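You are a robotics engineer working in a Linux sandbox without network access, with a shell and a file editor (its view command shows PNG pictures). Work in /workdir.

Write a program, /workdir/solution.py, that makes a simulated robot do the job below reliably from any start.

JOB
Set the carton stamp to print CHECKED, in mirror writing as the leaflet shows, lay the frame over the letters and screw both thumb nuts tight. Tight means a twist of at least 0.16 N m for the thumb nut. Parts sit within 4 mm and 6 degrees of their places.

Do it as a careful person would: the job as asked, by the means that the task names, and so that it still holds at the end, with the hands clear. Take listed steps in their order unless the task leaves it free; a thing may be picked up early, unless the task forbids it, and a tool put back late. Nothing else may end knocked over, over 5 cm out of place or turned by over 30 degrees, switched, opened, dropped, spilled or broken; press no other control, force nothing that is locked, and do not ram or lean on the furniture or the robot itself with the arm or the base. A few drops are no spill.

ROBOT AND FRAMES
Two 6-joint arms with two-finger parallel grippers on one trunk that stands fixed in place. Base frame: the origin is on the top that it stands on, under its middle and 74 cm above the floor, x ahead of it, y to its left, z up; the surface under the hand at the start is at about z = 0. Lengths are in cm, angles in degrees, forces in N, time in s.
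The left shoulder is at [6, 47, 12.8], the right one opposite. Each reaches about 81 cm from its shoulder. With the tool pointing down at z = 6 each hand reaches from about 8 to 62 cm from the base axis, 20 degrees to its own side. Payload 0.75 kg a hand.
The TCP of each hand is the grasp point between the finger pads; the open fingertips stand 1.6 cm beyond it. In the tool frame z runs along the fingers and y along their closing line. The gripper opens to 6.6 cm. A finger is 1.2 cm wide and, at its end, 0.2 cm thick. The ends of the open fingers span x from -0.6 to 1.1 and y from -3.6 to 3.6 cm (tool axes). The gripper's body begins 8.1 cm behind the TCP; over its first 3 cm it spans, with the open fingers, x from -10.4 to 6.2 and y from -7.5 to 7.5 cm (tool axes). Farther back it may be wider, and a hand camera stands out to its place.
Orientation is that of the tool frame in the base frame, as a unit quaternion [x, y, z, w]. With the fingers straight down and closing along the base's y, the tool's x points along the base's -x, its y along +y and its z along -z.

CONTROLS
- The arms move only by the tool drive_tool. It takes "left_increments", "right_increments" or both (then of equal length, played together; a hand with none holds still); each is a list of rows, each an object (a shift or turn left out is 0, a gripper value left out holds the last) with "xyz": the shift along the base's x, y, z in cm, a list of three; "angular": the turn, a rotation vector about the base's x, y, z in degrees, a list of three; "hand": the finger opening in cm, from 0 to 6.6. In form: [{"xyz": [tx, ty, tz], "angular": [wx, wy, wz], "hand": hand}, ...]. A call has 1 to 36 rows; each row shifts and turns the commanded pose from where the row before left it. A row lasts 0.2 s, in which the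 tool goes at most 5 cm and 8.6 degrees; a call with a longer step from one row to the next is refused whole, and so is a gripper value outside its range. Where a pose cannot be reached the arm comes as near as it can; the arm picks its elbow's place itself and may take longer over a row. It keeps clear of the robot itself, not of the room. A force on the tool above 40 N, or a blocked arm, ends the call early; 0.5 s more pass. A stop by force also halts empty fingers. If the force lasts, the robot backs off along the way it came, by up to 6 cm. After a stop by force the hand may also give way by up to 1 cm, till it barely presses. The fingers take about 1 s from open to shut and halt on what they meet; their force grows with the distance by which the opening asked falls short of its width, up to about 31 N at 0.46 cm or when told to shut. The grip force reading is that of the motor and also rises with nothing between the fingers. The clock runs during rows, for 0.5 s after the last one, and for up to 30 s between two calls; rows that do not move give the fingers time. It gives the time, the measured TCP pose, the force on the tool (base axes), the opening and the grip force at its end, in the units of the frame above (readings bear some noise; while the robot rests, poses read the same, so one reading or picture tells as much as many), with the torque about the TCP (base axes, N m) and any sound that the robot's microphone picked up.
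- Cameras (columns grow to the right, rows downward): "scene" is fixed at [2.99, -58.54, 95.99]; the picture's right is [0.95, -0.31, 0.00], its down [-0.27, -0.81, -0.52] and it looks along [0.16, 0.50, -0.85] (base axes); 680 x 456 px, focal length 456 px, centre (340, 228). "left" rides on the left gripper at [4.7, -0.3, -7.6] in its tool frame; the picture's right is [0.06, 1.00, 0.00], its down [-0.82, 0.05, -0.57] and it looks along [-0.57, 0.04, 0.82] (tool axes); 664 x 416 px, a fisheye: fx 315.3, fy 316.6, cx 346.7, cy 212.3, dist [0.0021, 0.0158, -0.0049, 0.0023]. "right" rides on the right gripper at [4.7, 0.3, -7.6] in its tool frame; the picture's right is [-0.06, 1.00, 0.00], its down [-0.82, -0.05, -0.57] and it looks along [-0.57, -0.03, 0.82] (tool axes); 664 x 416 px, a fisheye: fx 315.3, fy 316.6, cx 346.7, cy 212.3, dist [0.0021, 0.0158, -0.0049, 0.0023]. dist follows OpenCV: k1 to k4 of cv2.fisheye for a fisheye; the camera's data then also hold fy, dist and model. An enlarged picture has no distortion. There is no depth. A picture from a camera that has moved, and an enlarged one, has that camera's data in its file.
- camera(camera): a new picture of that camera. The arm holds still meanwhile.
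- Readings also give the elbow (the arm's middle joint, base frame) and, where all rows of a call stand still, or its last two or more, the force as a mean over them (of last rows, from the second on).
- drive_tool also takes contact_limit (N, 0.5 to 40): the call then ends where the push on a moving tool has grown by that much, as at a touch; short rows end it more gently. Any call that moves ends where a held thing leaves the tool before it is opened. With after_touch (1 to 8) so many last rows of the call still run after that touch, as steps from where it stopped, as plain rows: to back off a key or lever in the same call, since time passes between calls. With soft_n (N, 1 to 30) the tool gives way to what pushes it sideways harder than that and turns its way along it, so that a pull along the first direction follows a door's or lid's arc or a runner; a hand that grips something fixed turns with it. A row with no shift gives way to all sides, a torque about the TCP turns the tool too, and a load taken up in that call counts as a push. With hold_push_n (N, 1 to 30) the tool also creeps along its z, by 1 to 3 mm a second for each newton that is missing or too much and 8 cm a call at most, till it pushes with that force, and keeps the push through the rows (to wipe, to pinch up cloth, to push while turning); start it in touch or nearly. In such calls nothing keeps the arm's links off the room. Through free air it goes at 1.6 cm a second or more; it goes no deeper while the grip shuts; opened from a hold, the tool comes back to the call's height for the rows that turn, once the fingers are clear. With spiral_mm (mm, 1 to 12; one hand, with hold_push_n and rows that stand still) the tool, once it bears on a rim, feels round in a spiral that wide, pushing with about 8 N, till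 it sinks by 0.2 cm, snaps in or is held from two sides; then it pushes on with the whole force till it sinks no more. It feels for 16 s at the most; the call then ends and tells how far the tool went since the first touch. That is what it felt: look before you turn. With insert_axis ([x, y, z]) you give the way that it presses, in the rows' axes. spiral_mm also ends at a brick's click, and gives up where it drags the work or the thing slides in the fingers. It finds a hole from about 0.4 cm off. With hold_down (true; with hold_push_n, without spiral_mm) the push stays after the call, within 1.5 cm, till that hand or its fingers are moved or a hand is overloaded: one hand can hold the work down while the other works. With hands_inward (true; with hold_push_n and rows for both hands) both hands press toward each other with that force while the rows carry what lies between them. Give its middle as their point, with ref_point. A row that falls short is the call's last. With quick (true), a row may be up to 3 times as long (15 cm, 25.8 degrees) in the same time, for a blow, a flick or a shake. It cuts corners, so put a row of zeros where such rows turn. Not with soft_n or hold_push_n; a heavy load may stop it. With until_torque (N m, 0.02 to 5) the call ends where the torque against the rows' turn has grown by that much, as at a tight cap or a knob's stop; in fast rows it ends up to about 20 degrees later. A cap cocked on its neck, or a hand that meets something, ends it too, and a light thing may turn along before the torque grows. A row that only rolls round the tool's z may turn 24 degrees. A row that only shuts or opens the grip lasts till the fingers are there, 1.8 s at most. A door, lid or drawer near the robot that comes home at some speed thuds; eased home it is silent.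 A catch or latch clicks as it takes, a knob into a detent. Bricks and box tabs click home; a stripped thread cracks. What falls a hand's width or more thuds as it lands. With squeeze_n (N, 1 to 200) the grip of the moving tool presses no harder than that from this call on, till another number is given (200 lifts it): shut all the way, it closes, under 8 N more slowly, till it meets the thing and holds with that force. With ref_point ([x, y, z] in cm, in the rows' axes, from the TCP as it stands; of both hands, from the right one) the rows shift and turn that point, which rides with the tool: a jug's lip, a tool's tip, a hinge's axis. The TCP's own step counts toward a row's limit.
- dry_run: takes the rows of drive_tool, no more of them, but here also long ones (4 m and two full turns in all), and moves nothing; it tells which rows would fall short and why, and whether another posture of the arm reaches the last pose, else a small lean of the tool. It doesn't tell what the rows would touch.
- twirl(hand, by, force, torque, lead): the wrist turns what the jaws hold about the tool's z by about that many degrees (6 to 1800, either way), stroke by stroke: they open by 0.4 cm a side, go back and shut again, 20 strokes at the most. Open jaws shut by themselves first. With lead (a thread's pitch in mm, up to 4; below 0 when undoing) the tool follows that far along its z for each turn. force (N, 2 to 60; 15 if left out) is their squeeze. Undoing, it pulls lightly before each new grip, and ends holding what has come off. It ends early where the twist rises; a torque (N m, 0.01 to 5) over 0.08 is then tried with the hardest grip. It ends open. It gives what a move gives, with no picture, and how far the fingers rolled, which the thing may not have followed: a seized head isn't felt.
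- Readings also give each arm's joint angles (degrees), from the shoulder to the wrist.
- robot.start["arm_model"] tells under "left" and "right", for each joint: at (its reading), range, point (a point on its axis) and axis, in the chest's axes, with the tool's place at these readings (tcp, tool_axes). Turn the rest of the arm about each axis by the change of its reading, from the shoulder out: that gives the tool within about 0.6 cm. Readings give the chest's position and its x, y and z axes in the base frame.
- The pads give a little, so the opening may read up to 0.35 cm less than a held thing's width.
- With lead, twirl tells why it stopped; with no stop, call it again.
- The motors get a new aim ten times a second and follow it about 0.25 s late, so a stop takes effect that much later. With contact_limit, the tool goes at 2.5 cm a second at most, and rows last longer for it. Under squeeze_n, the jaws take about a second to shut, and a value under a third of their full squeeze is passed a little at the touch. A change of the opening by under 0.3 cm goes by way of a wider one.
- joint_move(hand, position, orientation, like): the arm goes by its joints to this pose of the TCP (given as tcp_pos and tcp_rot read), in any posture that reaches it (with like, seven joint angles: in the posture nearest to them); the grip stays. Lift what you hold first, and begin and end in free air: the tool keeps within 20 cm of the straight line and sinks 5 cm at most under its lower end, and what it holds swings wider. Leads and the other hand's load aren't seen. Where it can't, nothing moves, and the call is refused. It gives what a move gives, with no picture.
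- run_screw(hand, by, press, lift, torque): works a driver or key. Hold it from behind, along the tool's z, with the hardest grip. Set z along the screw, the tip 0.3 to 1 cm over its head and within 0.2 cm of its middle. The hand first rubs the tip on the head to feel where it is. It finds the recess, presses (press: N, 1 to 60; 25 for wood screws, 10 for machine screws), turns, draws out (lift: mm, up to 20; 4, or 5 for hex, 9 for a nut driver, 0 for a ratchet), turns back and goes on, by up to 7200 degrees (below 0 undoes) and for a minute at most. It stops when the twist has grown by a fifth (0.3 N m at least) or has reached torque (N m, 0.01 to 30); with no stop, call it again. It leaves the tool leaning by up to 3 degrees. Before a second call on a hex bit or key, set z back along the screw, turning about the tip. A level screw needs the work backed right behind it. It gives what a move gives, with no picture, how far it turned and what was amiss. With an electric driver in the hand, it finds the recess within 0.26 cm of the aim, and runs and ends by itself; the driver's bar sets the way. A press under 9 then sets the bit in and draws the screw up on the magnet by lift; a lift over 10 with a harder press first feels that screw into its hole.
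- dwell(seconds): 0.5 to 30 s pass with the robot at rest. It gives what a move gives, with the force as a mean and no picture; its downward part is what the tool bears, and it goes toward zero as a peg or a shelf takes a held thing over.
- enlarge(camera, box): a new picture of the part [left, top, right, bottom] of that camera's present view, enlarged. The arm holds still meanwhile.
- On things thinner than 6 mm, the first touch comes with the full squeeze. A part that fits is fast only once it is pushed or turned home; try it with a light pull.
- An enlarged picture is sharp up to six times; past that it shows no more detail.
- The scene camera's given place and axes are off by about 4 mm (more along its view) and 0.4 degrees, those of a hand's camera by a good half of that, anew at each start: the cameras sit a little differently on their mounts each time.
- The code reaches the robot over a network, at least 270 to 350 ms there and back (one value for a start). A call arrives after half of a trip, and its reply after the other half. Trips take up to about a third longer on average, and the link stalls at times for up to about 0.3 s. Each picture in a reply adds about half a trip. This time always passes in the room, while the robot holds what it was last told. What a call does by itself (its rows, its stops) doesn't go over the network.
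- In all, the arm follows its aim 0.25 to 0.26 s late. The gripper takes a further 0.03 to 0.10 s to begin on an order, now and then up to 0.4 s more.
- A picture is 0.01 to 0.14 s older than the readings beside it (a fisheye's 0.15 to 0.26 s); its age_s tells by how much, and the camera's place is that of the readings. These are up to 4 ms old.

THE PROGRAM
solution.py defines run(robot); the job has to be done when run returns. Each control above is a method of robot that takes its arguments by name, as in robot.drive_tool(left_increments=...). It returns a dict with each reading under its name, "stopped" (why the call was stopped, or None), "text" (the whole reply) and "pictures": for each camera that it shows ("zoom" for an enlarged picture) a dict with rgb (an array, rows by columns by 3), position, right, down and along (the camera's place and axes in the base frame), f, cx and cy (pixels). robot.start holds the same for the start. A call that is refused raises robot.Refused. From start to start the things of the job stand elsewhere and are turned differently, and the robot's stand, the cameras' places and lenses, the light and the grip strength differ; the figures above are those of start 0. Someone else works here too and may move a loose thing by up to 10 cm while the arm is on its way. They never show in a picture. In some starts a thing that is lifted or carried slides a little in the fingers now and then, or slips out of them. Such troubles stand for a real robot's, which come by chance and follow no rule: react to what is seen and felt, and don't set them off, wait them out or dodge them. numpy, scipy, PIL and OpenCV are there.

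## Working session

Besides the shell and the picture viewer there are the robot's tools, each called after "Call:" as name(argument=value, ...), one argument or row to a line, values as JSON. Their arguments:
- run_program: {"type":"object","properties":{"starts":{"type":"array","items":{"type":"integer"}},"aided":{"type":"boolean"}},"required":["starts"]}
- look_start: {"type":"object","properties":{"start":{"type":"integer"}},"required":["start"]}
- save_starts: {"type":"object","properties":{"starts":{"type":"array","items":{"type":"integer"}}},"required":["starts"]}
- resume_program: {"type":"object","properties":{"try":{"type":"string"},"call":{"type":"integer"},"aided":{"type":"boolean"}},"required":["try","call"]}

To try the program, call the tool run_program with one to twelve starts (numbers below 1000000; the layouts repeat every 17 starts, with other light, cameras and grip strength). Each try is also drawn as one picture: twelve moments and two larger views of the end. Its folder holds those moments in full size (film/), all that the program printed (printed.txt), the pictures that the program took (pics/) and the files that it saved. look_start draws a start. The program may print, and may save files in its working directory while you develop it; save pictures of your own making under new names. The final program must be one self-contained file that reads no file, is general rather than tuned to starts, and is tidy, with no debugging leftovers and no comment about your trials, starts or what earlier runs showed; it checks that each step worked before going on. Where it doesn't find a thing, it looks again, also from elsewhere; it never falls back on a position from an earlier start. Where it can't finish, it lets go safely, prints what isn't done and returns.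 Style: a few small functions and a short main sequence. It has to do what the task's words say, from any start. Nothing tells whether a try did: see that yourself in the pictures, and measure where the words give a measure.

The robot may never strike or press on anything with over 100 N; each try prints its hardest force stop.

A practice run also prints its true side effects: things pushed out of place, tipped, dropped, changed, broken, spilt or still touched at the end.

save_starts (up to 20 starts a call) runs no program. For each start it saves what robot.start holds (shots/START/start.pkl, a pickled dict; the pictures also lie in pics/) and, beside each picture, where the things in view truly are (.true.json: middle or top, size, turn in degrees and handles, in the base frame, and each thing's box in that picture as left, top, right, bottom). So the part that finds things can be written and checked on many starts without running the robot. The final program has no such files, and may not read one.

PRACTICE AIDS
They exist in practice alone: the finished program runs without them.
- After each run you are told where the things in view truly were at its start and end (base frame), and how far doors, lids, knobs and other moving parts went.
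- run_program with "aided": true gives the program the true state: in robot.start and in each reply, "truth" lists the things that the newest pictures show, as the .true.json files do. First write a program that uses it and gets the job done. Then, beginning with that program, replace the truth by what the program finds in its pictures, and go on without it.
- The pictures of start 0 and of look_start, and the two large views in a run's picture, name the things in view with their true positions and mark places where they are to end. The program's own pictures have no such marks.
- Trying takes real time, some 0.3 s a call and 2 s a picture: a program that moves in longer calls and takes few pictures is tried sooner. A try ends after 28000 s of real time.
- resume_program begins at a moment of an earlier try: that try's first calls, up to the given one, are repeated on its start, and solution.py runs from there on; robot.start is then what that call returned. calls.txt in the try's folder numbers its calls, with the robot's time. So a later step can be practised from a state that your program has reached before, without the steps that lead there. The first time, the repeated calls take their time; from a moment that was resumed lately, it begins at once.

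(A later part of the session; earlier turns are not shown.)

```bash
cd /workdir; cp -r src src_027pre; awk 'length>120 {print FILENAME":"FNR": "$0}' src/*.py | cut -c5-
```

```text
b_shapes.py:16:         self.name, self.half, self.slop, self.prisms, self.solids, edges = name, np.array(half, float), slop, prisms, [], []
b_shapes.py:26:                     for p, q, other in (((*a, z1), (*b, z1), UP), ((*a, z0), (*b, z0), -UP), ((*a, z0), (*a, z1), before)):
b_shapes.py:29:                         edges += [(*(p + (q - p) * (i + 0.5) / count), *unit(q - p), *side, *other, colour) for i in range(count)]
b_shapes.py:76:     letter_block("D", 0.975, mirrored([(0.83, 1.15), (0.2, 1.15), (-0.16, 1.12), (-0.47, 0.95), (-0.69, 0.67), (-0.79, 0.35), (-0.82, 0)]),
b_shapes.py:78:     letter_block("E", 0.82, [(0.68, 1.15), (-0.62, 1.15), (-0.62, 0.78), (0.33, 0.78), (0.33, 0.21), (-0.55, 0.21), (-0.55, -0.17),
b_shapes.py:80:     letter_block("K", 0.93, [(0.79, 1.15), (0.43, 1.15), (0.43, 0.11), (-0.32, 1.15), (-0.73, 1.15), (-0.02, 0.17), (-0.79, -1.15),
b_shapes.py:82:     letter_block("C", 0.885, [(-0.73, 0.54), (-0.59, 0.87), (-0.36, 1.09), (-0.05, 1.16), (0.29, 1.1), (0.58, 0.85), (0.72, 0.44), (0.76, 0),
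b_shapes.py:83:                               (0.72, -0.44), (0.58, -0.85), (0.29, -1.1), (-0.05, -1.16), (-0.36, -1.09), (-0.6, -0.85), (-0.74, -0.51),
b_shapes.py:84:                               (-0.46, -0.35), (-0.31, -0.67), (-0.05, -0.8), (0.22, -0.7), (0.38, -0.38), (0.42, 0), (0.38, 0.38),
b_shapes.py:86:     letter_block("H", 1.02, mirrored([(0.88, 1.15), (0.44, 1.15), (0.44, 0.185), (-0.44, 0.185), (-0.44, 1.15), (-0.88, 1.15)])),
b_shapes.py:87:     letter_block("A", 1.06, [(0.23, 1.15), (-0.23, 1.15), (-0.93, -1.15), (-0.54, -1.15), (-0.37, -0.56), (0.37, -0.56), (0.54, -1.15), (0.93, -1.15)],
b_shapes.py:91: FRAME = Shape("frame", (11.2, 2.6, 0.2), 0.15, 0.02, (BLUE, -0.2, 0.2, box(11.2, 2.6), box(6.65, 1.53), ring(0.35, 9.95), ring(0.35, -9.95)))
b_shapes.py:92: FRAME.parts = [side * grid(x, y, (-0.25, 0.25)) for x, y in (((-11.3, 11.3), (1.47, 2.68)), ((6.6, 11.3), (-2.68, 2.68))) for side in (1, -1)]
b_shapes.py:95: STAMP_METAL = [side * grid(x, y, (0, 0)) - [0, 0, 0.9] * grid((1, 1), (1, 1), (0, 1)) for x, y in (((-12, 12), (1.6, 3.2)), ((6.2, 12), (-3.2, 3.2))) for side in (1, -1)]
b_shapes.py:98: LETTER_PLACES = [pose((2 * sum(before.half[0] for before in TYPE[:k]) + block.half[0] - CHANNEL_END, 0, block.half[2] - CHANNEL_DEPTH))
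b_shapes.py:111: BODY = np.concatenate([grid(np.linspace(-10.4, -3, 6), (-3.5, 0, 3.5), [-8.1]), grid((-3.2, 0, 3.2), np.linspace(-7.5, 7.5, 11), (-7.2, -10)),
b_shapes.py:112:                        grid((4, 6.2), (-2, 0, 2), [-6.8]), grid([-11.5], (-3, 0, 3), (-9, -11, -13)), grid((-5, 5), (-5, 5), (-12, -16, -20, -24))])
b_shapes.py:119:     glyphs = [(BLUE, 1.89, 2.105, *[np.add(r, T[:2, 3]) for r in block.prisms[2][3:]]) for block, T in zip(TYPE[:-1][:letters], LETTER_PLACES)]
b_shapes.py:121:     row = [(WHITE, -0.6, top, np.add(box(half + 0.05, y), (half - CHANNEL_END, 0))) for top, y in ((-0.01, 1.88), (1.81, 1.39))]
c_view.py:3: # share: how much of the visible outline lies on edges; blue: the same for its blue part; seen: how much of it is in view.
c_view.py:26:     return np.float32(np.stack([x * scale * lens["f"] + lens["cx"] - 0.5, y * scale * lens.get("fy", lens["f"]) + lens["cy"] - 0.5], -1))
c_view.py:51:         self.maps = np.float32([blue, pale * ramp(light, 0.2, 0.7), gold, (1 - pale - gold) * ramp(light, 0.2, 0.35), shade, shade, warmth])
c_view.py:78:             values[colours == colour] = cv2.remap(self.maps[colour], pixels[colours == colour], None, cv2.INTER_LINEAR, borderValue=np.nan)
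c_view.py:90:             inner, outer = (view.read((points + side * 0.7 * step * normals)[:, None] + shifts, colours) for side in (-1, 1))
c_view.py:91:             total, seen, count = total + np.nansum(inner - outer, 0), seen + np.isfinite(inner - outer).sum(0), len(points)
c_view.py:98:     """How far outside each point its colour ends, the size of a pixel there, and the edge's strength (NaN if hidden)."""
c_view.py:125:             weights = np.nan_to_num(ramp(strength, 0.08, 0.35)) / (1 + misses ** 2) ** 1.5 / noise ** 2 * 30 / max(len(points), 30)
c_view.py:130:     return Fit(shape, T, covariance, met.sum() / (seen.sum() + 10), (met & (colours == BLUE)).sum() / ((seen & (colours == BLUE)).sum() + 10), seen.mean())
c_view.py:137:         start = search([view], shape, [nudge(expected, np.r_[np.zeros(5), yaw * reach]) for yaw in (-2, -1, 0, 1, 2)], reach, reach / 7)[0][1]
c_view.py:138:         found = max(found, fit(view, shape, start, expected, doubt, 0.3 + 0.2 * reach), key=lambda f: f.share - 0.03 * (f is not found))
d_arm.py:27:     SIGMAS = np.repeat([(0.5, 4), (0.3, 1.3), (0.3, 1.3), (0.3, 1.3), (0.06, 0.3), (0.06, 0.3), (0.08, 0.4)], 3, axis=1).ravel()
d_arm.py:46:         terms = [1, (norm(out[:2]) - 45) / 20, out[2] / 15, (abs(azimuth) - 55) / 45, np.cos(roll), np.sin(roll), self.nearness(arm.looked_from, reading)]
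d_arm.py:67:         """Fit a thing that is expected within these sigmas and learn from it; gives its pose, or None if it doesn't fit."""
d_arm.py:76:         if found.share < 0.45 + 0.3 * ramp(norm(surprise / [1, 1, 1, 3, 3, 3]), 0.5, 1.3) or surprise @ inv(doubt) @ surprise > 60:
d_arm.py:116:         _, start = search([view], OPEN_TIPS, [pose((0, 0, FINGER_END + z)) for z in np.arange(-1.2, 1.3, 0.15)], 1.2, 0.1)[0]
d_arm.py:117:         self.mount = pose((0, 0, FINGER_END)) @ inv(fit(view, OPEN_TIPS, start, start, spread(*[0.3] * 6), 0.3).pose) @ self.mount
d_arm.py:122:         self.push, self.twist = reply[self.side + "_contact_force"][2], -self.reading[:3, 2] @ reply[self.side + "_moment"]
d_arm.py:138:         corner = np.arccos(np.clip((stretch ** 2 + self.FORE ** 2 - self.UPPER ** 2) / (2 * stretch * self.FORE), -1, 1))
d_arm.py:142:         return stretch, np.degrees(np.arccos(forearm @ reading[:3, 2])), np.degrees(np.arctan2(-hinge[0], hinge[1])), heading(wrist)
d_arm.py:147:         if not (16 < stretch < 60 and 20 < bend < 124 and abs(roll) < 172) or any(norm((T - other) * [9, 9, 9, 1]) < 2 for other in self.barred):
d_arm.py:149:         return ramp(stretch, 55, 59) ** 2 + ramp(abs(roll), 145, 168) ** 2 + 10 * (stretch > 59 or bend > 122 or abs(roll) > 168)
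d_arm.py:224:             stopped = self.drive(self.path([nudge(before, miss)], 2, 7.5), **({"contact_limit": 20} if -4 < miss[2] < -0.8 else {}))
d_arm.py:272:             picture = self.robot.enlarge(camera=self.side, box=np.int32([*corner, *corner + size]).tolist())["pictures"]["zoom"]
e_scene.py:33:     _, _, stats, middles = cv2.connectedComponentsWithStats(cv2.morphologyEx(np.uint8(shares > level), cv2.MORPH_CLOSE, np.ones((3, 3))))
e_scene.py:49:         _, match, _, (column, row) = cv2.minMaxLoc(cv2.matchTemplate(np.nan_to_num(blue), template(block, yaw), cv2.TM_CCOEFF_NORMED))
e_scene.py:72:         ranked = search([view], shape, [T for T in poses if shape is not FRAME or abs(T[:3, 2] @ unit(at - view.eye)) > 0.3], reach, reach / 7)
e_scene.py:85:     start = search([view], shape, [nudge(T, np.r_[np.zeros(5), yaw]) for yaw in ((0,) if round_ else range(-12, 13, 3))], reach, reach / 10)[0][1]
e_scene.py:97:     shades = np.array([view.read(apply(T, middles + [(*point, 0) for point in ring(radius, corners=48)]), np.full(len(middles), CREASE))
e_scene.py:134:                 self.use(arm).travel(pose((x, y * SIDES[arm.side], 31), (0, 0, -yaw * SIDES[arm.side])) @ POINT_DOWN, settle=0)
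e_scene.py:177:         return self.alignment.measure(view, self.landmark, self.stamp, (0.02, 0.02, 0.02, 0.1, 0.1, 0.1), reach) is not None
e_scene.py:181:         poses = [resting(LEAFLET, np.array([x, y, 0]), (63, 0, 0), yaw) for x, y, yaw in grid((48, 64), (-24, -8, 8), range(-118, -60, 7))]
e_scene.py:183:         _, self.leaflet = search(views, LEAFLET, [nudge(T, np.r_[np.zeros(5), yaw]) for yaw in range(-6, 7, 2)], 2, 0.5)[0]
e_scene.py:187:         boxes = [(self.leaflet @ pose((0, 0, -2)), (21.3, 15, 2.3), 0), (pose(), (0, 0, 1.5), 4.6), (pose((0, 0, 4), (0, -25, 0)), (0, 0, 60), 2.6)]
e_scene.py:193:         boxes = [(foot, half, 0) for half in ((12.1, 3.6, 8.3), (11.5, 2.8, STAMP_TOP), (12.5, 4.3, 0.4), (14.8, 1.2, 0.8))]
e_scene.py:194:         return self.surroundings() + boxes + [(self.stamp @ pose(T[:3, 3] / [1, 1, 2]), (0, 0, 0.7), 0.3) for T in NUT_PLACES]
e_scene.py:198:         boxes = [(thing.pose, thing.shape.half + (0, 1.4 * (thing.shape is FRAME), 0), 0) for thing in self.loose if thing is not but]
e_scene.py:213:         """Patches of things on that floor that nothing known accounts for: for each place, the nearest three as (view, point)."""
e_scene.py:216:         hulls = [thing.hull(0.4) for thing in self.loose] + [apply(self.stamp, part) for part in STAMP_METAL if clue.colour == WHITE]
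e_scene.py:223:                 on_table = -10 < at[0] < 66 and abs(at[1]) < 58 and clearance(np.linspace(at, view.eye, 60), screens) > 0
e_scene.py:240:                         found = recognise(view, at, shape, floor + clue.lift, self.plausible) if shape else read_letter(view, at)
e_scene.py:246:         """The best fit for a thing in a picture from close by; it may have toppled, or be another letter than was thought."""
e_scene.py:256:             fits += [recognise(view, thing.at, shape, floor, lambda found: found.seen > 0.7) for shape in {thing.shape, *self.missing(LETTERS * block)}]
e_scene.py:264:             self.loose = [other for other in self.loose if other is not thing and (other.sure or norm(other.at - thing.at) > 4)]
e_scene.py:269:         levelled = self.alignment.measure(view, found.shape, nudge(T, np.r_[0, 0, 0, tilt]), (3, 3, 3, 0.3, 0.3, 30)) if norm(tilt) < 4 else None
e_scene.py:278:             tool = pose(arm.shoulder * [1, 1, 0] + unit(out) * np.clip(norm(out) - 3, 22, 48) + 25 * UP, (0, 0, heading(out) + turn)) @ POINT_DOWN
f_plan.py:3: # hand: the tool's pose in the thing's frame; regrips: how often the thing must be set down before it can go to its place.
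f_plan.py:16:         hand = pose(turn=(0, 0, yaw)) @ POINT_DOWN @ pose(turn=(0, lean, 0)) @ pose(turn=(side, 0, 0)) @ pose(np.negative(pinch))
f_plan.py:20:         middle = [grip(yaw, lean, 0, (0.28, 0, depth), 6.6, 0, depth - 1.2) for yaw, lean, depth in grid((0, 180), (0, 12, -12, 24, -24), (1.2, 1.5))]
f_plan.py:22:         ends = [grip(yaw, lean, 0, (0.28, y, 1.5 + abs(lean) / 95), 6.0, 1, 3) for yaw, lean, y in grid((90, 270), (0, 25, -25, 40, -40), (8.9, -8.9))]
f_plan.py:26:         return [grip(yaw, lean, 0, (0.1 if depth < 1.4 else 0.28, 0, depth), 3.8, (size > 15) + (size > 90) + (size > 150))
f_plan.py:30:     return wide + [grip(yaw, way * lean, side, (0.28, 0, 1.25), 3.3 if yaw % 180 else 4.2, (yaw % 180 + abs(side) > 0 or lean > 10) + (lean > 55) + (lean > 145))
f_plan.py:57:         self.options = sorted((option._replace(cost=option.cost + (option.arm not in self.takers)) for option in self.options), key=lambda o: o.cost)
f_plan.py:64:         for points, least, ample, lowest in ((np.concatenate(fingers(opening)), 0.25, 1.0, 0.03), (BODY, 0.8, 3.0, 0.9)):
f_plan.py:66:                 room = clearance(apply(tool, np.concatenate([points - back * UP for back in (0.3, 2, 4, LOOK_BACK)])), self.obstacles)
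f_plan.py:94:         """Bare places on the table, the best first: roomy, near the stamp, and within reach of this arm and the one that goes on."""
f_plan.py:99:             if min(distance.values()) > 24 and distance[arm] < 62 and (room := clearance(at[None], self.obstacles)) > 3.5:
g_job.py:4: # Where to aim (x, y on the stamp) in one try after another. The letters, which serve as landmarks, have some play along x.
g_job.py:18:             things = [t for t in self.loose if t.at[2] > STAMP_TOP] or [t for t in self.loose if t.shape is shape] + self.doubtful(shape)
g_job.py:37:             poses = [view.tool @ pose((0, 0, 1.25 + slide), (0, turn, 0)) @ pose((0, 0, -1.25)) @ arm.grip for slide, turn in grid((0, 0.5), range(-40, 41, 4))]
g_job.py:56:             if cost < np.inf and not planner.pick(thing.pose, cost - 1.5 - 4 * attempt) and plan.arm.reaches(thing.pose @ plan.grip.hand):
g_job.py:163:         """Fetch a thing and lower it past the rim, at that height over its place, till it is off by less than seated (x, y, z)."""
g_job.py:170:             for shift, step in (((clear, 0, rim + 1.3), 0.45), ((aside + x, y, rim + 0.4), 0.25), ((aside + x, y, -0.3), 0.25)):
g_job.py:197:         found = max((fit(own, shape, self.stamp @ T, self.stamp @ place, doubt, 0.5) for T in (place, thing.pose)), key=lambda f: f.share)
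g_job.py:238:         arm = self.use(min(self.arms, key=lambda arm: arm.posture(self.stamp @ place @ hands[0])[0].clip(54) - 0.5 * (arm is self.busy)))
g_job.py:241:             hand = min(hands, key=lambda hand: abs(arm.posture(arm.as_read(self.stamp @ place @ hand))[2] - (60 if seated else 145)))
g_job.py:286:         for action in (lambda: self.busy.held and self.set_down(self.busy, pose()), lambda: self.busy.open(self.busy.opening + 1.6), lambda: self.use(None)):
```

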